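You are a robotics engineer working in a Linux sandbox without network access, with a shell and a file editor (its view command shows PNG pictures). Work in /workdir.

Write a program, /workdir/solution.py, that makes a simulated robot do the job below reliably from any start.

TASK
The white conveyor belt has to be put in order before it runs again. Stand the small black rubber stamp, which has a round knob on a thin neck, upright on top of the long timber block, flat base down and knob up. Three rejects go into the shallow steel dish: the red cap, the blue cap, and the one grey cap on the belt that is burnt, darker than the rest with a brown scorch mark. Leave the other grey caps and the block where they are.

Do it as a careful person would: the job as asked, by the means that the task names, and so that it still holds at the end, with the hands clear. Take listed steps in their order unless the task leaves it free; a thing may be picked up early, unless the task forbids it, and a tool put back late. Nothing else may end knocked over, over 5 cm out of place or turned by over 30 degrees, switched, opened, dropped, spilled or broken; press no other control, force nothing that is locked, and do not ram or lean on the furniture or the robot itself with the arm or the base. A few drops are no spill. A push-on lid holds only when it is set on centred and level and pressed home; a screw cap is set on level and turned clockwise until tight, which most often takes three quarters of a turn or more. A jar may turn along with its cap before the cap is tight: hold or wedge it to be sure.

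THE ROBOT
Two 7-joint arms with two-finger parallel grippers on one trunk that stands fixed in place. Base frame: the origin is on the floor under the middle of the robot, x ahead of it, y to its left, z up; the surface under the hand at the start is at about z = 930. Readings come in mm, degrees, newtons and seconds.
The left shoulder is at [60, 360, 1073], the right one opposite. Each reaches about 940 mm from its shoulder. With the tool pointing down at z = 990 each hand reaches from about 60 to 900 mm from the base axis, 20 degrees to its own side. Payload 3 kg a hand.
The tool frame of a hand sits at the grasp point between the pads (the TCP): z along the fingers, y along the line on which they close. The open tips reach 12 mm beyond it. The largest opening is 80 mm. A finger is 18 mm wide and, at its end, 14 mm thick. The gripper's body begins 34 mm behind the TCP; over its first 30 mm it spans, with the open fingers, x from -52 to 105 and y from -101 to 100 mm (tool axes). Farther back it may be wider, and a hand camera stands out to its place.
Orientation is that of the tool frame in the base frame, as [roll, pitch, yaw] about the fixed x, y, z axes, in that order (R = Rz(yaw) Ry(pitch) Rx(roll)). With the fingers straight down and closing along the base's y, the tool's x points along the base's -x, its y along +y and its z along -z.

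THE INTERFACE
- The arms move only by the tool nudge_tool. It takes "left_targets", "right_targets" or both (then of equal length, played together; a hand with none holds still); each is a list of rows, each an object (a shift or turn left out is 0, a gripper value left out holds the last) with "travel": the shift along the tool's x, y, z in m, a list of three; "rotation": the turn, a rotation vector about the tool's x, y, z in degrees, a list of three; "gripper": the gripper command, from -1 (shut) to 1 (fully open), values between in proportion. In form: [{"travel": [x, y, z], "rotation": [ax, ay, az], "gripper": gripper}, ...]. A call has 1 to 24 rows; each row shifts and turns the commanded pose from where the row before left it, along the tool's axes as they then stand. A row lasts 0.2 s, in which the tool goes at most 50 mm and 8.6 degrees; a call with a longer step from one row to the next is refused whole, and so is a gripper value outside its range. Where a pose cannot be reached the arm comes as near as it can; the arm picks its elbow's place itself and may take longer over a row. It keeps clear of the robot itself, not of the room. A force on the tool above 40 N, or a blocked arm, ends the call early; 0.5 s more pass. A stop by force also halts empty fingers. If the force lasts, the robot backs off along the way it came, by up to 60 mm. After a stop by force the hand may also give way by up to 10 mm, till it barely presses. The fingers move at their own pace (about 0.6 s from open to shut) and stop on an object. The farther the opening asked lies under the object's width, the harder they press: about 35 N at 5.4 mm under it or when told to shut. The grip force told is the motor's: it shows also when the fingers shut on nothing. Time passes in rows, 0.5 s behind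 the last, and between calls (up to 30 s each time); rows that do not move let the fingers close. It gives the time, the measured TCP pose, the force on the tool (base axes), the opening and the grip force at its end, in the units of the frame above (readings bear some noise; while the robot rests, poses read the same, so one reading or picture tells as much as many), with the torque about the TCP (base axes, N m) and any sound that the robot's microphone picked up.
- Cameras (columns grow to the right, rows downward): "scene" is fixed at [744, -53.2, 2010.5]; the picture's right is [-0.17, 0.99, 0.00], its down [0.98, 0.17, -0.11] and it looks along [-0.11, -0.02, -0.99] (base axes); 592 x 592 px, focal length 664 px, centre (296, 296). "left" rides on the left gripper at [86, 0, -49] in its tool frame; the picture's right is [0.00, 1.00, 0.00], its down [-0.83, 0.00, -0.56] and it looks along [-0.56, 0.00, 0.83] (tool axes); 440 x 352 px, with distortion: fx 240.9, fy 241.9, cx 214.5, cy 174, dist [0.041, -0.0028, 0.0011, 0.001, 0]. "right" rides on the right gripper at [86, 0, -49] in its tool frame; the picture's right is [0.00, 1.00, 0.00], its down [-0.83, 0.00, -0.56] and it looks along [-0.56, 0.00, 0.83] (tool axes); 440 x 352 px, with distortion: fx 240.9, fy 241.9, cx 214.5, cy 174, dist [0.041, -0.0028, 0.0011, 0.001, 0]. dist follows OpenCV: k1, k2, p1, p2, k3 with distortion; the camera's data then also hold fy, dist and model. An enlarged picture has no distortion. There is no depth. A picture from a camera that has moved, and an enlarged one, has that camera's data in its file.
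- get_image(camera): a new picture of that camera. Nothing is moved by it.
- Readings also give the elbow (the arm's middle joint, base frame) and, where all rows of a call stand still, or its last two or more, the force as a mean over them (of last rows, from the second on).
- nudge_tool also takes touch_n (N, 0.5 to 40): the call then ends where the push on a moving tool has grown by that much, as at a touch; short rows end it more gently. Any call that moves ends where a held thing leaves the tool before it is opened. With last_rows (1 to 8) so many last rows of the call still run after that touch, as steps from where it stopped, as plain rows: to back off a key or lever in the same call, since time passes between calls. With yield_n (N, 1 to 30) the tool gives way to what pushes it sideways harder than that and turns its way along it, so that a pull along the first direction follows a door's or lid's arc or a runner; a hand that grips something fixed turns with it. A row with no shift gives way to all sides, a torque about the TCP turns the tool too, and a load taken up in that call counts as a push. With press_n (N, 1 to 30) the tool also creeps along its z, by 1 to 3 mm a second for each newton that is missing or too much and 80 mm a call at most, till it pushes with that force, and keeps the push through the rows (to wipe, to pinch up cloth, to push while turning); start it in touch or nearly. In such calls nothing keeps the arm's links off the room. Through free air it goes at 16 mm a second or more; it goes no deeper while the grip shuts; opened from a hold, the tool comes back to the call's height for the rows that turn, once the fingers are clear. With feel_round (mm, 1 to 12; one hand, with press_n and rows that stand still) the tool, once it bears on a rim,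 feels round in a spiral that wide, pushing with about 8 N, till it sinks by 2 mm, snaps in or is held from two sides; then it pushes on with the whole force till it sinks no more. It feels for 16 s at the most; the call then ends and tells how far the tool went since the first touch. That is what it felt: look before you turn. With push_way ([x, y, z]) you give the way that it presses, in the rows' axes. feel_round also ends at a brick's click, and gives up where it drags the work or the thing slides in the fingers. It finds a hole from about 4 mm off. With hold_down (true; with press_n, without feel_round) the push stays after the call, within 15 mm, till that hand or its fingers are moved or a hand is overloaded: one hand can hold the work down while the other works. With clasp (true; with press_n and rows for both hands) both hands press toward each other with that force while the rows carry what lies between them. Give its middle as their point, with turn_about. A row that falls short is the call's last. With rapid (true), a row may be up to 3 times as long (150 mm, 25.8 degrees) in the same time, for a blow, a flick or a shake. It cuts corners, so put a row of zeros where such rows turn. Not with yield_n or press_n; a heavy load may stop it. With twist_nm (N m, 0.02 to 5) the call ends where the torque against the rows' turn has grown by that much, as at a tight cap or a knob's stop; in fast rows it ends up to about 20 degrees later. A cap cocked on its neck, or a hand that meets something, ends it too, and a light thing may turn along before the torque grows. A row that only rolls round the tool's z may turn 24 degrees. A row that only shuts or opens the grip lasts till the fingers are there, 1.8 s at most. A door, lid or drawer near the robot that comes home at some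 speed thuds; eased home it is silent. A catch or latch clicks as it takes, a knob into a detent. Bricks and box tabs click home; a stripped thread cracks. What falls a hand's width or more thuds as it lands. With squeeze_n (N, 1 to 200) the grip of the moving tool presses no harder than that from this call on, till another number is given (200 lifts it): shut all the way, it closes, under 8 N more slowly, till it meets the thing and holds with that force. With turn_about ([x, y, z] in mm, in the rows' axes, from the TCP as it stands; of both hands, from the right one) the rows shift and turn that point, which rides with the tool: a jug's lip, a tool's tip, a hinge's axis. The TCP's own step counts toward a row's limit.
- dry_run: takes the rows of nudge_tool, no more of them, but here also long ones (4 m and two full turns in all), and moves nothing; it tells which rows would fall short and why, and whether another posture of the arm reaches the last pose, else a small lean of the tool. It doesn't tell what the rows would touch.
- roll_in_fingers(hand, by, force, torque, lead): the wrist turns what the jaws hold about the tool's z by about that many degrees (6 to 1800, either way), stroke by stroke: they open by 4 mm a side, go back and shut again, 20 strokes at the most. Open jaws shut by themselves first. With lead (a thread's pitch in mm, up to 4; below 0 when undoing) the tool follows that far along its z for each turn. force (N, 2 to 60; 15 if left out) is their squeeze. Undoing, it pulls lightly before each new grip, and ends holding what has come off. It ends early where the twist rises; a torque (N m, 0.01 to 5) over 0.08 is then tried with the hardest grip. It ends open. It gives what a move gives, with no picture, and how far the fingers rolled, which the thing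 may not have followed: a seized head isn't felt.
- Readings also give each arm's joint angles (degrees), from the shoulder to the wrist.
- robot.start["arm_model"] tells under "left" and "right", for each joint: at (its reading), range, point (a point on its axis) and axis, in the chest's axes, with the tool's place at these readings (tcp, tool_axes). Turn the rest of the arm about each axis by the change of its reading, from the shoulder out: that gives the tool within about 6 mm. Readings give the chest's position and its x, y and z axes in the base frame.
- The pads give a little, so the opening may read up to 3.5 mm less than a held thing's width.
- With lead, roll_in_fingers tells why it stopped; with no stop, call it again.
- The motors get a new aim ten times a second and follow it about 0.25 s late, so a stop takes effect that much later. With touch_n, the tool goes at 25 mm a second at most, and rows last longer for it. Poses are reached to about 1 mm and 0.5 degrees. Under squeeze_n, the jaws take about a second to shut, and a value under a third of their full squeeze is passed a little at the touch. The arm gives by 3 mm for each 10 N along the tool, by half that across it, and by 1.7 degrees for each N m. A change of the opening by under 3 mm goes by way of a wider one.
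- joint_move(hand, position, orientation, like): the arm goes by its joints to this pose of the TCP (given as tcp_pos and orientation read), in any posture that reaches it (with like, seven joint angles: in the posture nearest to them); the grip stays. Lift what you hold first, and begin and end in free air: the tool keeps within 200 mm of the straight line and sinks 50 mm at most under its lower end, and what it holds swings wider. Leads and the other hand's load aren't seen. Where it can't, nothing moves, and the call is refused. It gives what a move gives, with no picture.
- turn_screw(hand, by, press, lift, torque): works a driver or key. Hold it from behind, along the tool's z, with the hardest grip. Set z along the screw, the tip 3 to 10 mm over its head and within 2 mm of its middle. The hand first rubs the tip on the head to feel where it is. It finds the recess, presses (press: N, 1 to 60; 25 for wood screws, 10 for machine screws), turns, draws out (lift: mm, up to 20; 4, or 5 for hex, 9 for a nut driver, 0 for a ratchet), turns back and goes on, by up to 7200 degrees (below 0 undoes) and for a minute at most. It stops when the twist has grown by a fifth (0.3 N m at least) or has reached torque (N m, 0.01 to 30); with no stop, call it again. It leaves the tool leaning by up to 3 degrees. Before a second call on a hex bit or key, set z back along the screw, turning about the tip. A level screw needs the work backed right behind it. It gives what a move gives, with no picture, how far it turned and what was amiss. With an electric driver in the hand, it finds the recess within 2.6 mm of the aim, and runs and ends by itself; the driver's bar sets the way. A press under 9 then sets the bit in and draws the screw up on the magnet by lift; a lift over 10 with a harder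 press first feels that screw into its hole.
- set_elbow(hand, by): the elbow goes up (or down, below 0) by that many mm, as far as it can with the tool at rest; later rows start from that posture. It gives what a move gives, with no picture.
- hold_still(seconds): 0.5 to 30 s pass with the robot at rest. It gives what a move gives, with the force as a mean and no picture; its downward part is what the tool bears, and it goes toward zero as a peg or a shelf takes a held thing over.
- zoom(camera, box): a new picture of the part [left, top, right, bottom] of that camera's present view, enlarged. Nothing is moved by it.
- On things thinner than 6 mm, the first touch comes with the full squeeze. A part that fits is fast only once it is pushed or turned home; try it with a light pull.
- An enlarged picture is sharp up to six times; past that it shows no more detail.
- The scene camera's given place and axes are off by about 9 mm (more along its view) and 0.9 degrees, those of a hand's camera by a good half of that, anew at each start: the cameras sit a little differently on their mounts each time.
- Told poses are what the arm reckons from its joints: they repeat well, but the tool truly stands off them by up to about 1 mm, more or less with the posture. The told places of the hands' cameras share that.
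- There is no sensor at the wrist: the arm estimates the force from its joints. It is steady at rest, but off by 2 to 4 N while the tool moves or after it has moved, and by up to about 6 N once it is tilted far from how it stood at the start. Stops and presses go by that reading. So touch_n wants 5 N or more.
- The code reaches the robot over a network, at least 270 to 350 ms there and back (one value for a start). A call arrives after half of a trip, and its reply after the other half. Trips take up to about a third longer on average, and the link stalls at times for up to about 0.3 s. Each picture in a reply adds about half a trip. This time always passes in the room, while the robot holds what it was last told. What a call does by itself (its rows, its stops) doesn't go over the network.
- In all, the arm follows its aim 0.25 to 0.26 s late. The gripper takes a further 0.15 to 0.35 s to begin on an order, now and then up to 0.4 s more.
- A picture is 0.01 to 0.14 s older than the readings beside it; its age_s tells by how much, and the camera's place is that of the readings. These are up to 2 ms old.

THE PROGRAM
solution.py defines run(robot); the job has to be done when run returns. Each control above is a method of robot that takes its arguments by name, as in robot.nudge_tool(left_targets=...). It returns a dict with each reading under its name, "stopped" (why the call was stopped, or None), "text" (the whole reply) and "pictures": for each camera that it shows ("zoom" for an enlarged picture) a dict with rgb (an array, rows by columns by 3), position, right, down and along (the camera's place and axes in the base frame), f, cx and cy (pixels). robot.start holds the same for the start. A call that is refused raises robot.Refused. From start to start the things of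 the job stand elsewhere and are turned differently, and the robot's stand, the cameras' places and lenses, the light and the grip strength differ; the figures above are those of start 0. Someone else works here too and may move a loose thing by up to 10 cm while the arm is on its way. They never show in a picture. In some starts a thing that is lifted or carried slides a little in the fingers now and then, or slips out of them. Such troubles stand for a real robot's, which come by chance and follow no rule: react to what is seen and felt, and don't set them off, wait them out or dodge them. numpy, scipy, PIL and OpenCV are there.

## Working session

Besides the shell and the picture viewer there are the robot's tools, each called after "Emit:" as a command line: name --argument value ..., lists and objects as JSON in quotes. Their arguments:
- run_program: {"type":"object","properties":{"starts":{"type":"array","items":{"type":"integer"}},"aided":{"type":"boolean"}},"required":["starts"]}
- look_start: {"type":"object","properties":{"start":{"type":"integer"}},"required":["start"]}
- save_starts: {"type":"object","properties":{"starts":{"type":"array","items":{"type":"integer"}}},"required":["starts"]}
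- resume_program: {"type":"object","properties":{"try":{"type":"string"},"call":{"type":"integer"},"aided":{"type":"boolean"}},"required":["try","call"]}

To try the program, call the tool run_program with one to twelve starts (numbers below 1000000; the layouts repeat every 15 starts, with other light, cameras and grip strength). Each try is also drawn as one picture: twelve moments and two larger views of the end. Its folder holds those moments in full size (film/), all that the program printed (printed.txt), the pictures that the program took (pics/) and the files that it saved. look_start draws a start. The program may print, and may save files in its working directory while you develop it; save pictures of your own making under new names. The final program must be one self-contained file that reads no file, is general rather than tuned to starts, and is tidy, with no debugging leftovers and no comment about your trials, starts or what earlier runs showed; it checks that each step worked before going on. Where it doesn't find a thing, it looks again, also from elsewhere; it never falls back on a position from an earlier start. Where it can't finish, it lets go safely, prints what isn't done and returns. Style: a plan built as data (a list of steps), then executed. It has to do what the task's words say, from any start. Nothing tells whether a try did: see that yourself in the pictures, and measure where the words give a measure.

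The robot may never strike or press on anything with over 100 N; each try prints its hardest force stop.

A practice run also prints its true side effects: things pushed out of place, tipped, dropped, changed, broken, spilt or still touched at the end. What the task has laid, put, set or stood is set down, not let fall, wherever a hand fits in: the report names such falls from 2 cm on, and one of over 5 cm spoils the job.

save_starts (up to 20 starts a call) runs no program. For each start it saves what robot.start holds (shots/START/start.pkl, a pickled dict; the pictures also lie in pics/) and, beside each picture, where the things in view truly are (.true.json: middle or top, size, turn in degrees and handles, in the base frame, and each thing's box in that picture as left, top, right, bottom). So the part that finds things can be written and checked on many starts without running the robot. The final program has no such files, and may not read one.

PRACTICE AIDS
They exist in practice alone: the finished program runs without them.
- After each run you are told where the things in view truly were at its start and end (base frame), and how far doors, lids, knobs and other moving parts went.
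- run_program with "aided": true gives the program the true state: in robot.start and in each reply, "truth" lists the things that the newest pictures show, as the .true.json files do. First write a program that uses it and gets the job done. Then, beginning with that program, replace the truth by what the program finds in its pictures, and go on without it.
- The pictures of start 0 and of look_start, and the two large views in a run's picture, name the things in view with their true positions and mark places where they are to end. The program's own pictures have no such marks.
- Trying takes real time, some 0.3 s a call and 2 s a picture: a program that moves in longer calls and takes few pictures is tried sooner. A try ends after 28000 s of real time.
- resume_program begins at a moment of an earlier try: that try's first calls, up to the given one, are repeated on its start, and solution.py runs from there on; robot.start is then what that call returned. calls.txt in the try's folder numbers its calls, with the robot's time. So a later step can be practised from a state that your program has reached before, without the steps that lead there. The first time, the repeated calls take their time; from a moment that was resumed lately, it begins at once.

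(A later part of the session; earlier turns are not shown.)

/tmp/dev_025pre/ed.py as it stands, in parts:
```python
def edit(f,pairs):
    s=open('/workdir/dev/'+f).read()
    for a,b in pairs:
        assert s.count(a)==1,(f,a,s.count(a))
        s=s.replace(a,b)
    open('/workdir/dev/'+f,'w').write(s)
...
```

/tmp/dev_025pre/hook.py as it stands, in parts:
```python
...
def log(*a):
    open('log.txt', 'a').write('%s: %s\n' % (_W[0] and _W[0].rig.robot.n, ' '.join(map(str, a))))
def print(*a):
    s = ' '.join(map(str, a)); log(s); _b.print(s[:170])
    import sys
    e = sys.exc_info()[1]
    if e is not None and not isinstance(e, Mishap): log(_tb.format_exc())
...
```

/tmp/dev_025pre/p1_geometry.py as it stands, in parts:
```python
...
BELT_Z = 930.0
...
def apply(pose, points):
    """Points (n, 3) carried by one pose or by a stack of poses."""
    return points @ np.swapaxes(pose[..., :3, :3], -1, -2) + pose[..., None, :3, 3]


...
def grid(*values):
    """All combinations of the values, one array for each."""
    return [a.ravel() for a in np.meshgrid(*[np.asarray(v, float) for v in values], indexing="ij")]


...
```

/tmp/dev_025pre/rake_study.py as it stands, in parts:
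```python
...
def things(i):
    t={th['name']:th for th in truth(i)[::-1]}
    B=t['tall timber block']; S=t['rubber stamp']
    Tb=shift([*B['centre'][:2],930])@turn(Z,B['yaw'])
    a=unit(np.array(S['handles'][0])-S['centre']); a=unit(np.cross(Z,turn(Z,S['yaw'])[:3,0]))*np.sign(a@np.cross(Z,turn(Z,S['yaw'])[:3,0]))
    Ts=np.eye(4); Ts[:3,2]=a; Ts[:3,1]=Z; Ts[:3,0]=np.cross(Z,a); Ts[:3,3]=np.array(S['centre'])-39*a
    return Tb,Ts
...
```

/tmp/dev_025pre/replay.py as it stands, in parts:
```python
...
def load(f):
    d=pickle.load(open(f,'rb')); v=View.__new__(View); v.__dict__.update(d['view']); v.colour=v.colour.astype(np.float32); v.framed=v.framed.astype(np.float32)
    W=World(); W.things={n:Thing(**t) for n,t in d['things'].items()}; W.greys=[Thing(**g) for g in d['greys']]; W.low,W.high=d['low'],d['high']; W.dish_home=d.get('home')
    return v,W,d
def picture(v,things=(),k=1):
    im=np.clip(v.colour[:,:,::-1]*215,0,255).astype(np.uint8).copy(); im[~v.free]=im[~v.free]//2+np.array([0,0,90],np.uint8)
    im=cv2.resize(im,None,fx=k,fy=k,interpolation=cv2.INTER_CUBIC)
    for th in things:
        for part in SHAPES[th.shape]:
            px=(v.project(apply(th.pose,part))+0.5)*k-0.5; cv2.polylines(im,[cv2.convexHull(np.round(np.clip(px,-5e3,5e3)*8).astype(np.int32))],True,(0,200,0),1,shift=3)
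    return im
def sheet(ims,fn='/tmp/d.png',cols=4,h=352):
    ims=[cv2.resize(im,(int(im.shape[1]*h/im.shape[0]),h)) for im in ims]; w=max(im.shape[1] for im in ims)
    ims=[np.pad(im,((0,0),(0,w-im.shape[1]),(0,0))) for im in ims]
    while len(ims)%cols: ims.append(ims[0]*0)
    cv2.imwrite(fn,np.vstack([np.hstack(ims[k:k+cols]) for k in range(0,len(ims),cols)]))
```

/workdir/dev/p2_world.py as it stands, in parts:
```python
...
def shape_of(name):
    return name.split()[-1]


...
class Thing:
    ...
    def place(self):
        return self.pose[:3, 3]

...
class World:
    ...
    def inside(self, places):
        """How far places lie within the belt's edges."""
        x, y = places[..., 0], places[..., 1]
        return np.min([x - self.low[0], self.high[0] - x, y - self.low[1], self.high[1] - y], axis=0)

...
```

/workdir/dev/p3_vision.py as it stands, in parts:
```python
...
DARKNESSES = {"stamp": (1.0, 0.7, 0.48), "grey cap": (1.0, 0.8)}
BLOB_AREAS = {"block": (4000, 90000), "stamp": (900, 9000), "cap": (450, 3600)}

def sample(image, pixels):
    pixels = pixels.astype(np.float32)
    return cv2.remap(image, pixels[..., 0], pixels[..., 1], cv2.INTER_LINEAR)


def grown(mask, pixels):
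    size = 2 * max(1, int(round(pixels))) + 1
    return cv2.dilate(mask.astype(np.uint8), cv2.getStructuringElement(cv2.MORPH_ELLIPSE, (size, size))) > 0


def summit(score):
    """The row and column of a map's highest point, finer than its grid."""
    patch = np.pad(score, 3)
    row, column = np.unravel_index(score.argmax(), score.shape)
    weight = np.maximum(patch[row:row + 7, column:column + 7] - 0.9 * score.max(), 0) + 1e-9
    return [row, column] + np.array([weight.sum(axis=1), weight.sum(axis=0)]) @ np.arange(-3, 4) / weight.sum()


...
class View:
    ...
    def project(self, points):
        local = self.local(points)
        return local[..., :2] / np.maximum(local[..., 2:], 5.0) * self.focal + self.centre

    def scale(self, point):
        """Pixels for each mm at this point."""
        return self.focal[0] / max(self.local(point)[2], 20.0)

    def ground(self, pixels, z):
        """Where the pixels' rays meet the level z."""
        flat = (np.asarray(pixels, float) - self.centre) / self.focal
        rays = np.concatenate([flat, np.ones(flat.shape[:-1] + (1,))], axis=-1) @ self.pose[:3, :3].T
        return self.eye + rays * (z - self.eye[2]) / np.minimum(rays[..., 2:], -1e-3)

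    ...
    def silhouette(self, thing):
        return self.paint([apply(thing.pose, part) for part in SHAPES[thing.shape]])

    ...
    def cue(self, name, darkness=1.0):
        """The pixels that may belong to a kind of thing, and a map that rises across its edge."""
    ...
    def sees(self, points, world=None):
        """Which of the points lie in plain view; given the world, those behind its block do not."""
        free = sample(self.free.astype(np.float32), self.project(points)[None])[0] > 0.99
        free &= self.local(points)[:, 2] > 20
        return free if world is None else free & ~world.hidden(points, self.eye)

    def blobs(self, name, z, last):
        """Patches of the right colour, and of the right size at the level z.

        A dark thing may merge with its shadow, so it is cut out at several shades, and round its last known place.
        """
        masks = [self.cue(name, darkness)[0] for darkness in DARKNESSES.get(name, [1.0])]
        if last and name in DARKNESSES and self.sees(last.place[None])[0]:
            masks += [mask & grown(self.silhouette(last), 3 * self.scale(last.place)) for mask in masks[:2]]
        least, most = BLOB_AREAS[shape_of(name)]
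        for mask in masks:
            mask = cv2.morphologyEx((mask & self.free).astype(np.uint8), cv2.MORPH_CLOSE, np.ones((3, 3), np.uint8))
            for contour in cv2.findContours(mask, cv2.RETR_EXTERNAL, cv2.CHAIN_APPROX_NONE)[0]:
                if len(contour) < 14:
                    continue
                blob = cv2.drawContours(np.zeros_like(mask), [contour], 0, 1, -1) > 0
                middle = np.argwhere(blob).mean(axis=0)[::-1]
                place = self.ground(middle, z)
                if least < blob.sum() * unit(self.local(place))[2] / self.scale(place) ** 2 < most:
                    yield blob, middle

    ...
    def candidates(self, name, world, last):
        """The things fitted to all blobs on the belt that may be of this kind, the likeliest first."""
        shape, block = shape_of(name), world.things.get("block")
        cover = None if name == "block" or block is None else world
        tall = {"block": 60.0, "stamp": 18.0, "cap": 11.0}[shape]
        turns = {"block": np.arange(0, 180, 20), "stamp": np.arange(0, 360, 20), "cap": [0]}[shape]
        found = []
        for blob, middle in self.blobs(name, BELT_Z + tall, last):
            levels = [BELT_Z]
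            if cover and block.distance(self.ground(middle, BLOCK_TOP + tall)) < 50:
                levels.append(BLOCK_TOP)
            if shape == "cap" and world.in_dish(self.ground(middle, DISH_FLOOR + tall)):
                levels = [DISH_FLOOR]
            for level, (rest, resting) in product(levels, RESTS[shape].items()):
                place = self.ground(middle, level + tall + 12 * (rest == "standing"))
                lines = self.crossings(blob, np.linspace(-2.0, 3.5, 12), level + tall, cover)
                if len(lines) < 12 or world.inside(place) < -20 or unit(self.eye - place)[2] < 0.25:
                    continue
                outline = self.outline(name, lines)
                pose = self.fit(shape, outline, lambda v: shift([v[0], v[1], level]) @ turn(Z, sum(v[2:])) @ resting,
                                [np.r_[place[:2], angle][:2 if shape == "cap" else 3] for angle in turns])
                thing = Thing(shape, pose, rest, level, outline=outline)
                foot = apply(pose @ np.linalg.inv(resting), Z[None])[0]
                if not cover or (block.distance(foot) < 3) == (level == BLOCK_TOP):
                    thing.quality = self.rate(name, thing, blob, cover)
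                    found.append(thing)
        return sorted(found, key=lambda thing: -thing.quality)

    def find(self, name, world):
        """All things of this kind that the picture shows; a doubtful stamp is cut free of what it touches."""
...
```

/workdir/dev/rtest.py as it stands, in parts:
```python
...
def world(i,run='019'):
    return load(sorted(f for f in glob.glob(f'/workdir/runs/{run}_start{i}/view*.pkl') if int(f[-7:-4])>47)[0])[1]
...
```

```bash
cd /workdir/dev; cat p6_rake.py; cat hook.py replay.py v_tmp.py build.py
```

```text
from p5_plan import *


# ---------------------------------------------------------------- planning to draw in a stamp that no hand reaches
#
# The empty dish serves as a rake: pinched by its wall and stood on edge, it reaches past the fingers.
# Its blade is the part that is low enough to meet the lying stamp. Places on the belt are complex numbers here.

RAYS = np.exp(2j * np.pi * np.arange(24) / 24)
STAMP_DISCS = np.array([*((x, 0, z, 3) for x, z in product((-28, 28), (3, 17))),
                        *((x, 0, 10, 10) for x in (-21, -10, 0, 10, 21)), (0, 0, 48, 5), (0, 0, KNOB_HEIGHT, 11)])
STAMP_CENTRE, STAMP_GYRATION = 16.0, 34.0
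BLADE_TOP, RUN_UP, SKIP_HEIGHTS = 26.0, 8.0, np.arange(38.0, 100.0, 10.0)
AIM_ERRORS, FRICTION_ANGLES = np.array([-4.0, 0.0, 4.0]), np.radians([36, 22, 36])
EASY_REACH, PASSING_ROOM, HAND_ROOM, DETOUR = 790.0, 40.0, 80.0, 0.6
SEARCH_STAGES = ((12, 45, 0.6), (6, 35, 1.2), (4, 70, 3.0))
MOVABLE = ("stamp", "dish", *REJECTS)


def planar(points):
    return points[..., 0] + 1j * points[..., 1]


def spatial(places, z=0.0):
    return np.stack(np.broadcast_arrays(places.real, places.imag, z), axis=-1)


def along_rays(places):
    return np.stack([places.real, places.imag], axis=-1) @ np.array([RAYS.real, RAYS.imag])


def blades(tilt, height):
    """For dishes so tilted and so high over the belt: how far the blade extends along each ray, and the dish's z."""
    sine, cosine = np.sin(np.radians(tilt))[:, None], np.cos(np.radians(tilt))[:, None]
    z, radius = np.array(DISH_PROFILE).T
    lows = z * cosine - radius * sine
    room = BLADE_TOP - height[:, None] - lows + lows.min(axis=1, keepdims=True)
    angles = np.arccos(np.clip(1 - room / (radius * sine), -1, 1))[..., None] * np.linspace(-1, 1, 9)
    arcs = (z * sine)[..., None] + radius[:, None] * (np.cos(angles) * cosine[..., None] + 1j * np.sin(angles))
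    extents = np.where(room[..., None] >= 0, along_rays(arcs).max(axis=2), -999).max(axis=1)
    return extents, BELT_Z + height - lows.min(axis=1)


def extent_toward(extents, directions):
    angles = np.abs(np.angle(RAYS / directions[:, None]))
    return (extents * np.maximum(1 - angles / np.angle(RAYS[1]), 0)).sum(axis=1)


def pushed(discs, centre, extents, ways, friction, steps=60):
    """The stamp's discs, step by step, as blades go their ways: it slides with friction and without momentum."""
    each, radii, step, ahead = np.arange(len(ways)), STAMP_DISCS[:, 3], ways / steps, ways / np.abs(ways)
    for count in range(1, steps + 1):
        discs, centre = discs - step[:, None], centre - step
        beyond = along_rays(discs) - extents[:, None]
        gaps = beyond.max(axis=2) - radii
        deepest = gaps.argmin(axis=1)
        normal = RAYS[beyond[each, deepest].argmax(axis=1)]
        lever = 1j * (discs[each, deepest] - radii[deepest] * normal - centre) / STAMP_GYRATION
        sticking = ahead - lever * (lever.conj() * ahead).real / (1 + np.abs(lever) ** 2)
        force = normal * np.exp(1j * np.clip(np.angle(sticking / normal), -friction, friction))
        spin = (lever.conj() * force).real
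        size = np.maximum(-gaps[each, deepest], 0) / np.maximum(((force + lever * spin) / normal).real, 0.4)
        turned = (discs - centre[:, None]) * np.exp(1j * size * spin / STAMP_GYRATION)[:, None]
        centre = centre + size * force
        discs = centre[:, None] + turned
        yield discs + count * step[:, None]


def corner_distance(aside, over):
    return np.where((aside > 0) & (over > 0), np.hypot(aside, over), np.maximum(aside, over))


def grazing_distance(caps, points, ways):
    """The least gap to the caps that each set of points has as it goes its level way."""
    shares = (planar(np.reshape([cap.place for cap in caps], (-1, 3))) - planar(points)[..., None]) / ways[:, None, None]
    aside = np.abs(shares - shares.real.clip(0, 1)).min(axis=2, initial=99) * np.abs(ways)[:, None]
    return corner_distance(aside - CAP_RADIUS, points[..., 2] - BELT_Z - CAP_HEIGHT - 3).min(axis=1)


def passing_distance(block, spheres, ways):
    """The least gap to the block that each set of spheres has as it goes its level way."""
    points, axis = spheres[..., :3] - block.place, planar(block.pose[:3, 0])
    half = (ways / axis)[:, None] / 2
    places, across = planar(points) / axis + half, 1j * half / np.abs(half)
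    length, width, height = BLOCK_BOX[1]
    breadth = length * np.abs(across.real) + width * np.abs(across.imag)
    aside = np.max([np.abs(places.real) - np.abs(half.real) - length, np.abs(places.imag) - np.abs(half.imag) - width,
                    np.abs((places / across).real) - breadth], axis=0)
    return (corner_distance(aside, points[..., 2] - height) - spheres[..., 3]).min(axis=1)


def breed(rate, low, high, chance, size=48):
    """Differential evolution in families, each of which starts between its own bounds; gives their best members.

    From stage to stage the worse families die out, and rate is told to be stricter.
    """
    def rated(numbers, bounds, strictness):
        return rate(numbers.reshape(-1, low.shape[1]), bounds.ravel(), strictness).reshape(bounds.shape)

    members = chance.uniform(low[:, None], high[:, None], (len(low), size, low.shape[1]))
    for families, generations, strictness in SEARCH_STAGES:
        costs = rated(members, np.full(members.shape[:2], np.inf), strictness)
        alive, rows = costs.min(axis=1).argsort()[:families], np.arange(families)[:, None]
        members, costs = members[alive], costs[alive]
        for _ in range(generations):
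            ranked = members[rows, costs.argsort(axis=1)]
            leader, one, other = (ranked[rows, chance.integers(0, among, costs.shape)]
                                  for among in (size // 4, size, size))
            trials = members + chance.uniform(0.3, 0.9, (families, size, 1)) * (leader - members + one - other)
            trials = trials.clip(low.min(axis=0), high.max(axis=0))
            tried = rated(trials, costs, strictness)
            members, costs = np.where((tried < costs)[..., None], trials, members), np.minimum(tried, costs)
    return members[rows, costs.argsort(axis=1)[:, :size // 4]].reshape(-1, low.shape[1])


@dataclass
class Stroke:
    """One straight sweep of the dish: the stamp's place, the tool's first pose and way, and the dish's pose in it."""
    hand: str
    place: np.ndarray
    start: np.ndarray
    way: np.ndarray
    hold: np.ndarray
    cost: float
    skip: float = 0.0

    @property
    def end(self):
        return shift(self.way) @ self.start

    @property
    def lane(self):
        return self.place + np.outer(np.linspace(0, 1, 8), self.way)


class RakePlanner(Planner):
    def __init__(self, arms, world):
        super().__init__(arms, world)
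        self.chance = np.random.default_rng(0)

    def remoteness(self, discs):
        """How far a stamp, given by its discs, has to go for an easy grasp: inward, and aside to pass the block."""
        middle, block = (discs[..., :4].mean(axis=-1) + 2 * discs[..., -1]).ravel() / 3, self.world.things["block"]
        sphere, needs = balls(spatial(middle, -999))[:, None], []
        for arm in self.arms.values():
            inward = planar(arm.shoulder) - middle
            aside = np.maximum(PASSING_ROOM - passing_distance(block, sphere, 250 * inward / np.abs(inward)), 0)
            needs.append(np.maximum(np.abs(inward) - EASY_REACH, 0) + DETOUR * aside)
        hemmed = np.maximum(HAND_ROOM - block.distance(spatial(middle, BELT_Z + 15)), 0) / 2
        return (np.min(needs, axis=0) + hemmed).reshape(discs.shape[:-1])

    def swung_up(self, stroke, pose):
        """A pose raised by a stroke's skip; turned about the shoulder, it stays as well in reach."""
        shoulder = self.arms[stroke.hand].shoulder
        away = pose[:3, 3] - shoulder
        swing = turn(np.cross(away, Z), np.degrees(stroke.skip / np.linalg.norm(away)))
        return shift(shoulder) @ swing @ shift(-shoulder) @ pose

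    def with_skip(self, stroke):
        """The stroke with the least skip at which the dish passes over the stamp and the hand clears the block."""
        bulk = np.vstack([HAND_BALLS, carry(stroke.hold, skin_balls("dish"))])
        for skip in SKIP_HEIGHTS:
            stroke = replace(stroke, skip=skip)
            way = between(self.swung_up(stroke, stroke.start), self.swung_up(stroke, stroke.end), 10, 5)
            if self.world.clearance(carry(way, bulk), MOVABLE).min() > WAY_ROOM:
                break
        return stroke

    def laid_out(self, numbers):
        """From a sweep's numbers: the dish's pose just behind the stamp, the tool's, the way, and the blade."""
        heading, length, yaw, tilt, share, height, around, slant, depth, flip = numbers.T
        stamp = self.world.things["stamp"]
        extents, z = blades(tilt, height)
        facing, ahead = np.exp(1j * np.radians(yaw)), np.exp(1j * np.radians(heading))
        left, right = (extent_toward(extents, side * ahead / facing) for side in (1j, -1j))
        place = planar(apply(stamp.pose, STAMP_CENTRE * Z[None]))[0] + 1j * ahead * (right - share * (left + right))
        discs = (planar(apply(stamp.pose, STAMP_DISCS[:, :3])) - place[:, None]) / facing[:, None]
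        gaps = along_rays(discs) - extents[:, None] - STAMP_DISCS[:, 3:] - RUN_UP
        closing = along_rays(ahead / facing)[:, None]
        run = np.where(closing > 0.02, gaps / np.maximum(closing, 0.02), -999).max(axis=2).min(axis=1)
        dishes = shift(spatial(place + run.clip(-200, 60) * ahead, z)) @ turn(Z, yaw) @ turn(Y, tilt)
        tools = dishes @ wall_pinch(around, 1, slant, depth) @ turn(Z, 180.0 * (flip > 0))
        return dishes, tools, length * ahead, extents

    def trails(self, dishes, ways, extents):
        """The stamp's discs after each fifth of each sweep, for each of a few errors of aim and frictions."""
        points = planar(apply(self.world.things["stamp"].pose, np.vstack([STAMP_DISCS[:, :3], STAMP_CENTRE * Z])))
        places = (planar(dishes[:, :3, 3]) + np.outer(AIM_ERRORS, 1j * ways / np.abs(ways))).reshape(-1, 1)
        facing, count = np.tile(planar(dishes[:, :3, 1]) / 1j, len(AIM_ERRORS)), len(AIM_ERRORS)
        points = (points - places) / facing[:, None]
        steps = list(pushed(points[:, :-1], points[:, -1], np.tile(extents, (count, 1)), np.tile(ways, count) / facing,
                            FRICTION_ANGLES.repeat(len(ways))))
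        return (np.array(steps[11::12]) * facing[:, None] + places).reshape(5, count, len(ways), len(STAMP_DISCS))

    def rate_strokes(self, hand, numbers, bounds=np.inf, strictness=1.0):
        """What each sweep leaves to do and how tight it is, and whether it is sound; rated only as far as its bound."""
        world, arm, block = self.world, self.arms[hand], self.world.things["block"]
        discs = planar(apply(world.things["stamp"].pose, STAMP_DISCS[:, :3]))
        dishes, tools, ways, extents = self.laid_out(numbers)
        costs = (PINCH_DEPTH - numbers[:, 8]) / 6 + (numbers[:, 5] / 13) ** 2 + np.abs(ways) / 400
        costs += 6 * (numbers[:, 4] - 0.5) ** 2
        sound, some = np.ones(len(costs), bool), np.ones(len(costs), bool)

        def need(values, least, plenty, weight=1.0):
            costs[some] += weight * lack(np.maximum(values, least), least, plenty)
            costs[some] += strictness * np.maximum(least - values, 0)
            sound[some] &= values > least - 0.5
            return costs < bounds

        ends = np.array([tools, shift(spatial(ways)) @ tools])
        need(np.degrees(np.arcsin(-tools[:, 2, 2])), 12, 30)
        need(arm.wrist_freedom(ends).min(axis=0) / 4, 6, 10)
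        some = need(arm.slack(ends).min(axis=0), 1.5, 10)
        rim = carry(dishes[some], skin_balls("dish"))
        need(passing_distance(block, rim, ways[some]), 3, 8)
        need(grazing_distance(world.greys, rim, ways[some]), 6, 35, 5)
        need(np.minimum(world.inside(rim), world.inside(rim[..., :3] + spatial(ways[some, None]))).min(axis=1), 10, 25)
        lane = spatial(discs.mean() + 0.2 * ways[some, None], BELT_Z)
        some = need(grazing_distance(world.greys, lane, 0.8 * ways[some]), 15, 85, 8)
        body = carry(tools[some], np.vstack([HAND_BALLS, finger_balls(3)]))
        need(lowest(body) - BELT_Z, 28, 40)
        need(lowest(carry(np.linalg.inv(dishes[some]) @ tools[some], HAND_BALLS)), 10, 22)
        some = need(passing_distance(block, body, ways[some]), -2, 8)
        trails = self.trails(dishes[some], ways[some], extents[some])
        before, left = self.remoteness(discs), self.remoteness(trails[-1]).mean(axis=0)
        costs[some] += left / 15
        need((before - left) / 2, min(4, before / 4), 10)
        need(np.abs(trails[-1] - planar(world.dish_home[:3, 3])).min(axis=(0, 2)) / 3, 30, 45)
        trails = spatial(trails, BELT_Z + 15)
        spheres = balls(trails.reshape(-1, 3), 10).reshape(*trails.shape[:-1], 4)
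        need(world.clearance(spheres, ("block", *MOVABLE), 99).min(axis=(0, 1)), -6, 45, 12)
        need(block.distance(trails[2:]).min(axis=(0, 1, 3)), 0, 10)
        return costs, sound

    def stroke(self, hand):
        """The best sweep that a search finds for a hand, or None.

        A sweep is told by its heading and length; the dish's yaw and tilt, the part of its blade that meets the stamp,
        and its height; the pinch's place on the rim, its slant and depth, and which way round the hand is.
        """
        stamp = self.world.things["stamp"]
        inward = bearing(self.arms[hand].shoulder - stamp.place)
        bounds = np.array([[(inward - 110, inward + 110), (50, 340), (inward + yaw, inward + yaw + 40), (30, 100),
                            (0, 1), (5, 15), (around, around + 130), (-36, 36), (2, PINCH_DEPTH), (-1, 1)]
                           for yaw, around in product(range(-120, 120, 40), (50, 180))], float)
        numbers = breed(lambda *given: self.rate_strokes(hand, *given)[0], bounds[..., 0], bounds[..., 1], self.chance)
        costs, sound = self.rate_strokes(hand, numbers)
        dishes, tools, ways, _ = self.laid_out(numbers)
        for poses in (tools, shift(spatial(ways)) @ tools):
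            costs += np.where(sound, self.postures(hand, poses)[1] / 2, np.inf) + self.shunned(hand, poses)
        best = costs.argmin()
        if np.isinf(costs[best]):
            return None
        hold = np.linalg.inv(tools[best]) @ dishes[best]
        self.last = numbers[best], costs[best]  # DEBUG
        return self.with_skip(Stroke(hand, stamp.place, tools[best], spatial(ways[best]), hold, costs[best]))

    def best_stroke(self):
        """The best sweep of three searches, two of them for the nearer hand; or None."""
        place = self.world.things["stamp"].place
        near, far = sorted(HANDS, key=lambda hand: np.linalg.norm(place - self.arms[hand].shoulder))
        return min(filter(None, map(self.stroke, (near, near, far))), key=lambda stroke: stroke.cost, default=None)

    def gate(self, stroke):
        """Where the dish enters and leaves a stroke's lane: over whichever end is the nearer to the dish."""
        ends, dish = (stroke.start, stroke.end), self.world.things["dish"]
        return self.swung_up(stroke, min(ends, key=lambda end: np.linalg.norm(end[:3, 3] - dish.place)))

    def fetch(self, stroke):
        """The best way to pinch the dish as a stroke needs it, or None."""
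        dish, gate = self.world.things["dish"], self.gate(stroke)
        grasps = dish.pose @ turn(Z, np.arange(0, 360, 5)) @ np.linalg.inv(stroke.hold)
        turns = np.linalg.norm(rotation_vector(gate[:3, :3].T @ grasps[:, :3, :3]), axis=1)
        costs, joints = self.strain(stroke.hand, grasps, (turns / 90) ** 2, OPENINGS["dish"], "dish")
        costs += (np.abs(joints - self.postures(stroke.hand, gate[None])[0]).max(axis=1) / 100) ** 2
        best = costs.argmin()
        return Move(stroke.hand, "home", grasps[best], dish.pose, costs[best]) if costs[best] < np.inf else None
import pickle, time as _time, traceback as _tb, builtins as _b
_run = run
_W = [None]
def log(*a):
    open('log.txt', 'a').write('%s: %s\n' % (_W[0] and _W[0].rig.robot.n, ' '.join(map(str, a))))
def print(*a):
    s = ' '.join(map(str, a)); log(s); _b.print(s[:170])
    import sys
    e = sys.exc_info()[1]
    if e is not None and not isinstance(e, Mishap): log(_tb.format_exc())
class _Spy:
    def __init__(self, robot): self.r = robot; self.start = robot.start; self.Refused = robot.Refused; self.n = 0; self.truth = robot.start.get('truth'); self.trace = []
    def __getattr__(self, name):
        def call(**kw):
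            try: out = getattr(self.r, name)(**kw)
            except self.r.Refused as e:
                log('   [refused]', name, str(e)[:60]); raise
            self.n += 1
            if out.get('truth') and out.get('pictures'): self.truth = out['truth']
            if name in ('nudge_tool', 'joint_move'):
                self.trace.append((self.n, name, {k: v for k, v in out.items() if k not in ('pictures', 'text', 'truth', 'arm_model')}))
            return out
        return call
def _wrap(cls, name, after):
    f = getattr(cls, name)
    def g(self, *a, **k):
        t = _time.time(); r = f(self, *a, **k); after(self, r, _time.time() - t, *a); return r
    setattr(cls, name, g)
def _saw(self, v, t, *a):
    c = dict(v.__dict__, rgb=None, colour=v.colour.astype(np.float16), framed=v.framed.astype(np.float16)); W = _W[0].world
    pickle.dump(dict(view=c, n=self.robot.n, things={n: t.__dict__ for n, t in W.things.items()}, greys=[g.__dict__ for g in W.greys], low=W.low, high=W.high, home=W.dish_home, mounts=self.mounts,
                     load=_W[0].load and _W[0].load.__dict__, poses={h: self.pose(h) for h in HANDS}, joints={h: self.joints(h) for h in HANDS}, truth=self.robot.truth), open('view%03d.pkl' % self.robot.n, 'wb'))
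_wrap(Rig, 'look', _saw)
def _spotted(self, r, t, name, view):
    th = self.world.things.get(name)
    log('  spot', name, view.camera, '%s %s %.2f%s' % (th.place.round().astype(int), th.rest[:4], th.quality, ' yaw %.0f' % twist(th.pose) if name == 'dish' else '') if r else '-')
_wrap(Worker, 'spot', _spotted)
_wrap(Worker, 'survey', lambda s, r, t: log('survey', s.world.low, s.world.high, {n: th.place[:2].round().astype(int).tolist() for n, th in s.world.things.items()}, len(s.world.greys)))
_take = Worker.take
def _spy_take(self, name, move):
    log('take', name, move.hand, move.goal, '%.1f' % move.cost); r = _take(self, name, move)
    if r: log('  held', self.load.width)
    return r
Worker.take = _spy_take
_letgo = Worker.let_go
def _spy_letgo(self, hand, opening):
    if self.load: log('  let go', self.load.name, ((self.rig.pose(hand) @ self.load.hold)[:3, 3] - self.world.things[self.load.name].place).round(1), self.rig.opening(hand))
    _letgo(self, hand, opening)
Worker.let_go = _spy_letgo
_wrap(RakePlanner, 'stroke', lambda s, r, t, hand: log('stroke', hand, r and 'way %s cost %.1f slack %.0f skip %.0f' % (r.way[:2].round(), r.cost, s.arms[hand].slack(r.start), r.skip), r and np.round(s.last[0] * [1, 1, 1, 1, 100, 1, 1, 1, 1, 10]).astype(int), '%.0fs' % t))
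_wrap(Worker, 'fly', lambda s, r, t, hand, goal: s.carried(hand) and log('  FLEW with', s.load.name))
_feel = Rig.feel
def _spy_feel(self, hand, goal, pace, **k):
    r = _feel(self, hand, goal, pace, **k)
    if k.get('touch_n', 0) > 10: log('  rake', k, bool(r), np.round(gap(self.pose(hand), goal), 1), self.reading[hand + '_contact_force'])
    return r
Rig.feel = _spy_feel
_init = Worker.__init__
def _spy_init(self, robot): _W[0] = self; _init(self, robot)
Worker.__init__ = _spy_init
def run(robot):
    np.set_printoptions(precision=1, suppress=True, linewidth=200); t0 = _time.time(); spy = _Spy(robot)
    try: _run(spy)
    finally: pickle.dump(spy.trace, open('trace.pkl', 'wb'))
    log('real %.0f s' % (_time.time() - t0))
_sweep = Worker.sweep
def _spy_sweep(self, stroke, gate):
    n0 = self.rig.robot.n; W = self.world
    d = dict(things={n: dict(t.__dict__, pose=t.pose.copy()) for n, t in W.things.items()}, hand=stroke.hand, start=stroke.start, way=stroke.way, hold=self.load.hold, cost=stroke.cost, n0=n0)
    try: _sweep(self, stroke, gate)
    finally: pickle.dump(dict(d, n1=self.rig.robot.n), open('stroke%03d.pkl' % n0, 'wb'))
Worker.sweep = _spy_sweep
import sys; sys.path.insert(0,'/workdir/dev')
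import pickle,glob,time
from p7_job import *
np.set_printoptions(precision=1,suppress=True,linewidth=200)
def load(f):
    d=pickle.load(open(f,'rb')); v=View.__new__(View); v.__dict__.update(d['view']); v.colour=v.colour.astype(np.float32); v.framed=v.framed.astype(np.float32)
    W=World(); W.things={n:Thing(**t) for n,t in d['things'].items()}; W.greys=[Thing(**g) for g in d['greys']]; W.low,W.high=d['low'],d['high']; W.dish_home=d.get('home')
    return v,W,d
def picture(v,things=(),k=1):
    im=np.clip(v.colour[:,:,::-1]*215,0,255).astype(np.uint8).copy(); im[~v.free]=im[~v.free]//2+np.array([0,0,90],np.uint8)
    im=cv2.resize(im,None,fx=k,fy=k,interpolation=cv2.INTER_CUBIC)
    for th in things:
        for part in SHAPES[th.shape]:
            px=(v.project(apply(th.pose,part))+0.5)*k-0.5; cv2.polylines(im,[cv2.convexHull(np.round(np.clip(px,-5e3,5e3)*8).astype(np.int32))],True,(0,200,0),1,shift=3)
    return im
def sheet(ims,fn='/tmp/d.png',cols=4,h=352):
    ims=[cv2.resize(im,(int(im.shape[1]*h/im.shape[0]),h)) for im in ims]; w=max(im.shape[1] for im in ims)
    ims=[np.pad(im,((0,0),(0,w-im.shape[1]),(0,0))) for im in ims]
    while len(ims)%cols: ims.append(ims[0]*0)
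    cv2.imwrite(fn,np.vstack([np.hstack(ims[k:k+cols]) for k in range(0,len(ims),cols)]))
from top import *
ims=[]
for n in (69,78,83,107,110,116):
    v,W,d=load('/workdir/runs/026_start154/view%03d.pkl'%n)
    s=v.candidates('stamp',W,None); print(n,v.camera,[(t.place.round(),t.rest,round(t.quality,2)) for t in s[:3]],W.low,W.high)
    c=v.project(np.array([515,-95,945.])); k=4 if v.camera=='scene' else 2
    im=picture(v,s[:1],k); e=(v.project(np.array([[W.low[0],-200,930],[W.low[0],0,930.]]))*k).astype(int); cv2.line(im,tuple(map(int,e[0])),tuple(map(int,e[1])),(255,0,0),1)
    x,y=np.clip(c*k-150,0,None).astype(int); cut=lambda im:np.pad(im,((0,3000),(0,3000),(0,0)))[y:y+300,x:x+300]; ims.append(cut(im))
    for dk in DARKNESSES['stamp'][:2]:
        m=cv2.resize(v.cue('stamp',dk)[0].astype(np.uint8)*255,None,fx=k,fy=k,interpolation=0); ims.append(cut(np.dstack([m]*3)))
sheet(ims,cols=6,h=300)
import re,sys,glob
parts=sorted(glob.glob('/workdir/dev/p[0-9]_*.py'))
text=''.join(re.sub(r'^from p\d_\w+ import \*\n','',open(p).read()) for p in parts)
if len(sys.argv)>1: text+='\n\n'+open(sys.argv[1]).read()
open('/workdir/solution.py','w').write(text); compile(text,'s','exec'); print(len(text.splitlines()),'lines')
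```

```bash
cd /workdir/dev; cat py; cat top.py; OMP_NUM_THREADS=1 ./py v_tmp.py; sed -n 1,200p ../runs/026_start154/log.txt | cut -c1-160 | head -70
```

```text
#!/bin/bash
PYTHONPATH=/workdir/dev:$PYTHONPATH exec python3 "$@"
from replay import *
def top(W,extra=(),k=1.2,lo=(560,-330),hi=(1100,420)):
    im=np.full((int((hi[0]-lo[0])*k),int((hi[1]-lo[1])*k),3),245,np.uint8)
    px=lambda p:np.round((p[...,[1,0]]-[lo[1],lo[0]])*k*8).astype(np.int32)
    col={'block':(90,160,210),'stamp':(20,20,20),'dish':(170,170,170),'red cap':(0,0,220),'blue cap':(220,60,0),'burnt cap':(30,60,100)}
    for n,t in list(W.things.items())+[('g',g) for g in W.greys]:
        for part in SHAPES[t.shape]: cv2.fillConvexPoly(im,cv2.convexHull(px(apply(t.pose,part))),col.get(n,(130,130,130)),cv2.LINE_AA,3)
    for shape,pose,c in extra:
        for part in SHAPES[shape]: cv2.polylines(im,[cv2.convexHull(px(apply(pose,part)))],True,c,1,cv2.LINE_AA,3)
    return im
69 left [(array([ 510., -139.,  945.]), 'lying', 0.06), (array([ 516., -134.,  945.]), 'lying', 0.05), (array([ 511., -129.,  945.]), 'lying', 0.05)] [ 476. -760.] [1502.  554.]
78 left [(array([ 485., -151.,  945.]), 'lying', 0.02), (array([ 522., -113.,  930.]), 'standing', 0.02), (array([ 522., -111.,  961.]), 'propped', 0.01)] [ 476. -760.] [1502.  554.]
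83 scene [(array([500., 186., 961.]), 'propped', 0.04), (array([497., 252., 961.]), 'propped', 0.04), (array([499., 241., 961.]), 'propped', 0.04)] [ 476. -760.] [1502.  554.]
107 right [(array([ 559., -503.,  945.]), 'lying', 0.3), (array([ 546., -106.,  961.]), 'propped', 0.28), (array([ 572., -546.,  961.]), 'propped', 0.2)] [ 476. -760.] [1502.  554.]
110 right [(array([505., -77., 945.]), 'lying', 0.19), (array([ 489., -126.,  961.]), 'propped', 0.1), (array([ 493., -101.,  930.]), 'standing', 0.09)] [ 476. -760.] [1502.  554.]
116 right [] [ 476. -760.] [1502.  554.]
46:   spot burnt cap scene -
47:   spot burnt cap scene [ 870 -235  941] flat 0.75
47: take stamp right block 6.0
52:   spot stamp right [577 -59 945] lyin 0.96
56:   held 28.4
58: Trying to stand the stamp on the block: the right hand has lost what it held
69:   spot stamp left -
78:   spot stamp left -
83:   spot stamp scene -
87:   spot stamp left -
90:   spot stamp left -
93:   spot stamp left -
96:   spot stamp left -
99:   spot stamp left -
107:   spot stamp right -
110:   spot stamp right -
113:   spot stamp right -
116:   spot stamp right -
119:   spot stamp right -
119: Trying to stand the stamp on the block: the stamp is not found
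128:   spot stamp left -
137:   spot stamp left -
142:   spot stamp scene -
146:   spot stamp left -
149:   spot stamp left -
152:   spot stamp left -
155:   spot stamp left -
158:   spot stamp left -
166:   spot stamp right -
169:   spot stamp right -
172:   spot stamp right -
175:   spot stamp right -
178:   spot stamp right -
178: Trying to stand the stamp on the block: the stamp is not found
187:   spot stamp left -
196:   spot stamp left -
201:   spot stamp scene -
205:   spot stamp left -
208:   spot stamp left -
211:   spot stamp left -
214:   spot stamp left -
217:   spot stamp left -
225:   spot stamp right -
228:   spot stamp right -
231:   spot stamp right -
234:   spot stamp right -
237:   spot stamp right -
237: Trying to stand the stamp on the block: the stamp is not found
246:   spot stamp left -
255:   spot stamp left -
260:   spot stamp scene -
264:   spot stamp left -
267:   spot stamp left -
270:   spot stamp left -
273:   spot stamp left -
276:   spot stamp left -
284:   spot stamp right -
287:   spot stamp right -
290:   spot stamp right -
293:   spot stamp right -
296:   spot stamp right -
296: Trying to stand the stamp on the block: the stamp is not found
296: Trying to put the red cap into the dish: no hand can take hold of the red cap and bring it where it has to go
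296: Trying to put the red cap into the dish: no hand can take hold of the red cap and bring it where it has to go
296: Trying to put the red cap into the dish: no hand can take hold of the red cap and bring it where it has to go
296: Trying to put the red cap into the dish: no hand can take hold of the red cap and bring it where it has to go
296: take blue cap left belt 1.4
305:   spot blue cap left [706 245 941] flat 1.00
309:   held 38.0
313:   let go blue cap [ 0.7 -0.3 -1.3] 37.6
```

View /tmp/d.png

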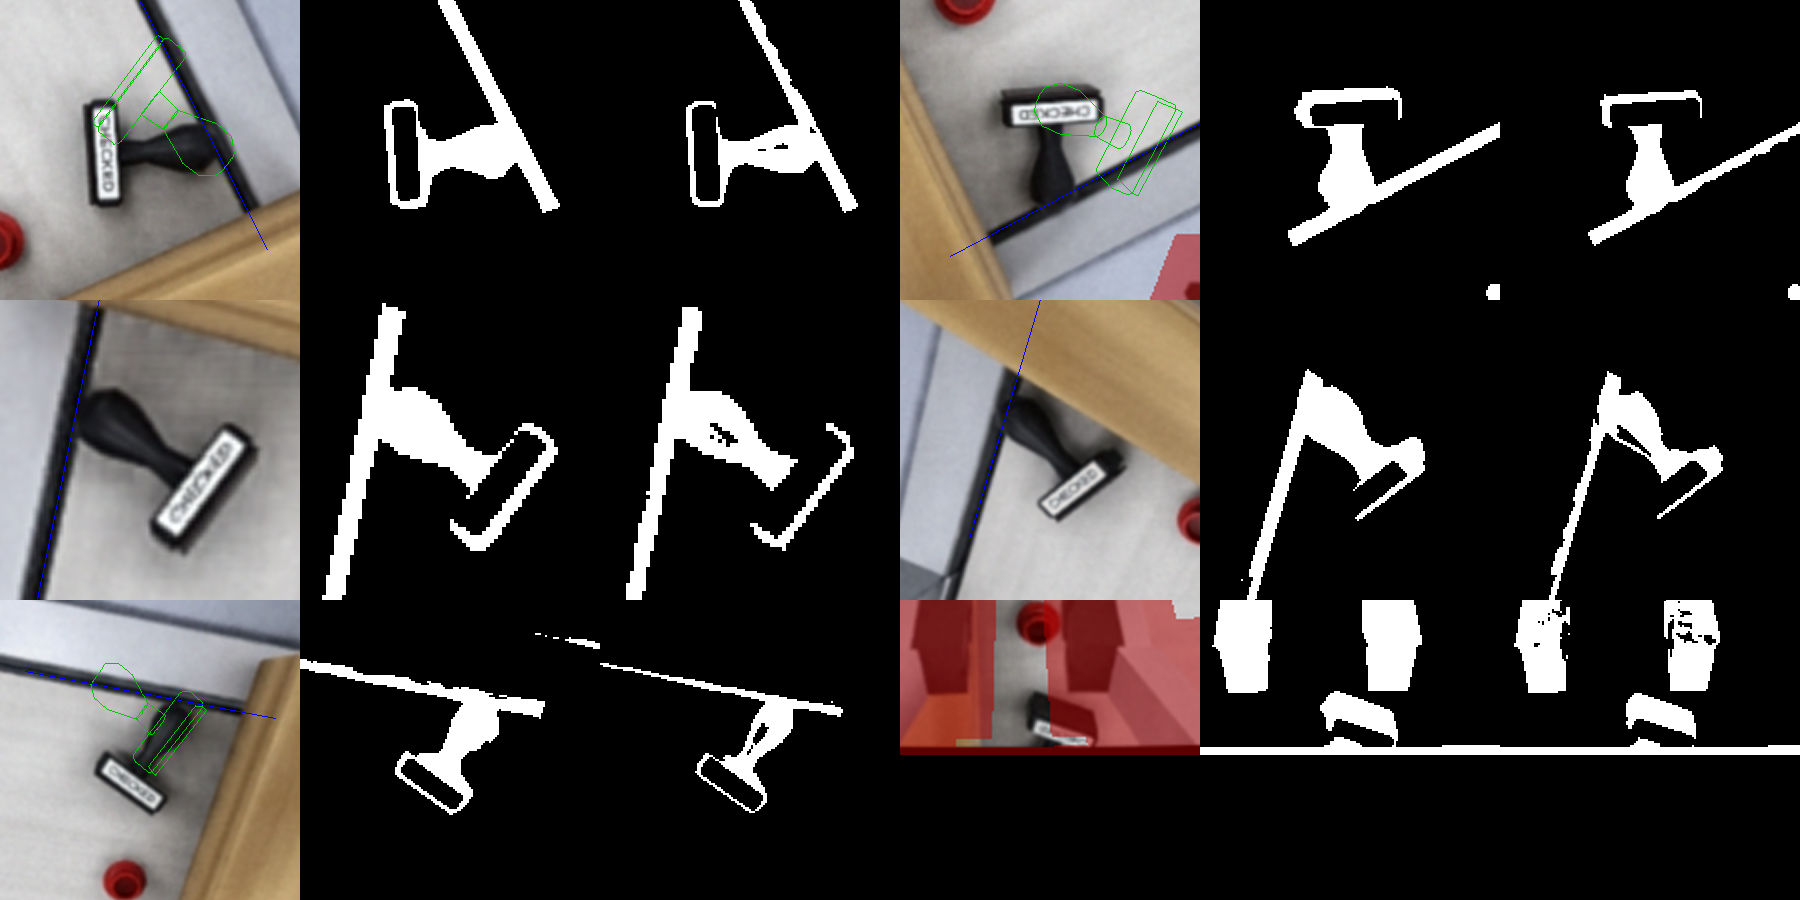

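```bash
cd /workdir/dev; cp -r /workdir/dev /tmp/dev_026; cat ed.py; cat > /tmp/e.py <<'EOF'
from ed import edit
edit('p3_vision.py',[
('''def summit(score):''','''def closed(mask, pixels):
    return ~grown(~grown(mask, pixels), pixels)


def summit(score):'''),
('''    def blobs(self, name, z, last):
        """Patches of the right colour, and of the right size at the level z.

        A dark thing may merge with its shadow, so it is cut out at several shades, and round its last known place.
        """
        masks = [self.cue(name, darkness)[0] for darkness in DARKNESSES.get(name, [1.0])]
        if last and name in DARKNESSES and self.sees(last.place[None])[0]:
            masks += [mask & grown(self.silhouette(last), 3 * self.scale(last.place)) for mask in masks[:2]]
        least, most = BLOB_AREAS[shape_of(name)]
        for mask in masks:
''','''    def masks(self, name, world, last):
        """Ways to cut a kind of thing out of the picture.

        A dark thing may merge with its shadow or with the belt's dark seam, so it is cut out at several shades, within
        the belt's edges, and round its last known place. Gaps are closed for the sake of the stamp's white label.
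        """
        masks = [self.cue(name, darkness)[0] for darkness in DARKNESSES.get(name, [1.0])]
        if name in DARKNESSES:
            on_belt = world.inside(self.ground(np.dstack(np.indices(self.free.shape)[::-1]), BELT_Z)) > SEAM_WIDTH
            span = LABEL_WIDTH / 2 * self.scale(self.ground(self.centre, BELT_Z)) if name == "stamp" else 1
            masks.insert(0, closed(masks[0] & on_belt & self.free, span))
            if last and self.sees(last.place[None])[0]:
                masks += [mask & grown(self.silhouette(last), 3 * self.scale(last.place)) for mask in masks[1:3]]
        return masks

    def blobs(self, name, z, masks):
        """The masks' patches that are of the right size for a kind of thing at the level z."""
        least, most = BLOB_AREAS[shape_of(name)]
        for mask in masks:
'''),
('self.blobs(name, BELT_Z + tall, last)','self.blobs(name, BELT_Z + tall, self.masks(name, world, last))'),
('''BLOB_AREAS = {''','''SEAM_WIDTH, LABEL_WIDTH = 7.0, 18.0
BLOB_AREAS = {'''),
])
EOF
./py /tmp/e.py
cat > v_tmp.py <<'EOF'
from top import *
import sys
ims=[]
for f in sorted(glob.glob('/workdir/runs/026_start154/view*.pkl')):
    n=int(f[-7:-4])
    if not 60<n<120: continue
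    v,W,d=load(f); t0=time.time()
    s=v.candidates('stamp',W,None); print(n,v.camera,[(t.place.round(),t.rest,round(t.quality,2)) for t in s[:2]],[round(t.quality,2) for t in v.find('stamp',W)],'%.1fs'%(time.time()-t0))
    if not s or s[0].quality<.35: continue
    c=v.project(np.array([515,-95,945.])); k=4 if v.camera=='scene' else 2
    im=picture(v,s[:1],k)
    x,y=np.clip(c*k-150,0,None).astype(int); cut=lambda im:np.pad(im,((0,3000),(0,3000),(0,0)))[y:y+300,x:x+300]; ims.append(cut(im))
    m=cv2.resize(v.masks('stamp',W,None)[0].astype(np.uint8)*255,None,fx=k,fy=k,interpolation=0); ims.append(cut(np.dstack([m]*3)))
sheet(ims,cols=6,h=300)
EOF
OMP_NUM_THREADS=1 ./py v_tmp.py
```

```text
def edit(f,pairs):
    s=open('/workdir/dev/'+f).read()
    for a,b in pairs:
        assert s.count(a)==1,(f,a,s.count(a))
        s=s.replace(a,b)
    open('/workdir/dev/'+f,'w').write(s)
def span(f,a,b,new):
    s=open('/workdir/dev/'+f).read(); i=s.index(a); j=len(s) if b is None else s.index(b,i)
    open('/workdir/dev/'+f,'w').write(s[:i]+new+s[j:])
69 left [(array([ 551., -112.,  945.]), 'lying', 0.73), (array([ 549., -110.,  961.]), 'propped', 0.37)] [0.73] 4.4s
78 left [(array([ 551., -111.,  945.]), 'lying', 0.59), (array([ 556., -109.,  961.]), 'propped', 0.27)] [] 7.6s
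83 scene [(array([ 550., -112.,  945.]), 'lying', 0.78), (array([ 550., -112.,  961.]), 'propped', 0.45)] [0.78] 11.1s
87 left [(array([495., 209., 930.]), 'standing', 0.02), (array([518., 214., 961.]), 'propped', 0.02)] [] 2.4s
90 left [(array([ 554., -103.,  961.]), 'propped', 0.33), (array([513., -83., 930.]), 'standing', 0.27)] [] 9.8s
93 left [(array([468., 253., 945.]), 'lying', 0.03), (array([471., 258., 945.]), 'lying', 0.03)] [] 2.3s
96 left [] [] 0.2s
99 left [(array([470., 269., 961.]), 'propped', 0.02), (array([467., 271., 961.]), 'propped', 0.02)] [] 3.4s
107 right [(array([ 554., -103.,  945.]), 'lying', 0.45), (array([560., -86., 961.]), 'propped', 0.45)] [] 10.0s
110 right [(array([ 550., -111.,  945.]), 'lying', 0.68), (array([ 543., -117.,  961.]), 'propped', 0.49)] [0.81] 6.9s
113 right [(array([ 551., -111.,  945.]), 'lying', 0.58), (array([ 537., -108.,  930.]), 'standing', 0.39)] [] 11.1s
116 right [] [] 0.3s
119 right [(array([ 710., -425.,  961.]), 'propped', 0.21), (array([ 696., -493.,  961.]), 'propped', 0.2)] [] 5.2s
```

View /tmp/d.png

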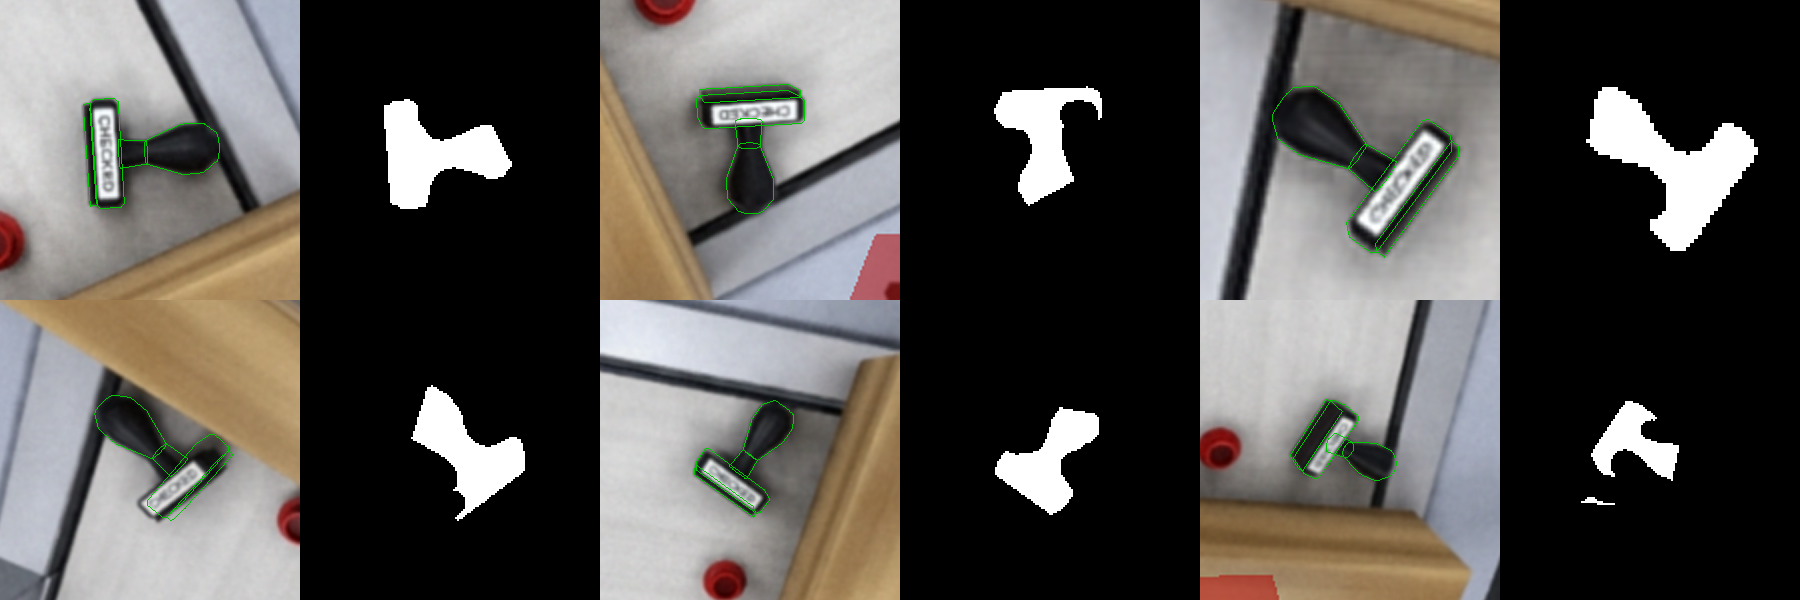

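```bash
cd /workdir/dev; cat > v_tmp.py <<'EOF'
from top import *
import sys,re
# brightness of the base's upper face and of the belt round it, for every accepted stamp sighting
ims=[]
for run in sorted(glob.glob('/workdir/runs/02[2-6]_start*')):
    try: L=open(run+'/log.txt').read().splitlines()
    except: continue
    for l in L:
        m=re.match(r'(\d+):   spot stamp (\w+) \[.*lyin',l)
        if not m: continue
        n=int(m.group(1)); fs=sorted(glob.glob(run+'/view*.pkl')); 
        try: v,W,d=load(run+'/view%03d.pkl'%n)
        except: continue
        nx=[f for f in fs if int(f[-7:-4])>n]
        if not nx: continue
        t=load(nx[0])[1].things['stamp']
        if t.rest!='lying': continue
        pts=apply(t.pose,np.column_stack(grid(np.arange(-22,23,2),[15],np.arange(7,18,2))))
        if not v.sees(pts).all(): continue
        light=v.colour.mean(2); a=sample(light,v.project(pts)[None])[0]
        if np.percentile(a,80)>0.5:
            s=v.silhouette(t); k=v.scale(t.place); b=light[grown(s,20*k)&~grown(s,3*k)&v.free]
            print(run[-12:],n,v.camera,'label',np.percentile(a,[20,50,80]).round(2).tolist(),'belt',np.percentile(b,[20,50,90]).round(2).tolist(),l[-5:])
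EOF
OMP_NUM_THREADS=1 ./py v_tmp.py 2>&1 | sed 's/000000[0-9]*//g; s/99999[0-9]*//g' | cut -c1-200 | tail -60
```

```text
/024_start91 250 left label [0.65, 0.72, 0.81] belt [0.17, 0.72, 0.89]  0.99
025_start140 224 right label [0.15, 0.32, 0.84] belt [0.34, 0.93, 1.01]  0.84
025_start146 65 scene label [0.71, 0.86, 1.06] belt [0.65, 0.83, 0.93]  0.75
026_start163 174 scene label [0.7, 0.85, 0.99] belt [0.71, 0.78, 0.87]  0.99
026_start163 197 left label [0.74, 0.87, 0.99] belt [0.69, 0.79, 0.91]  0.93
```

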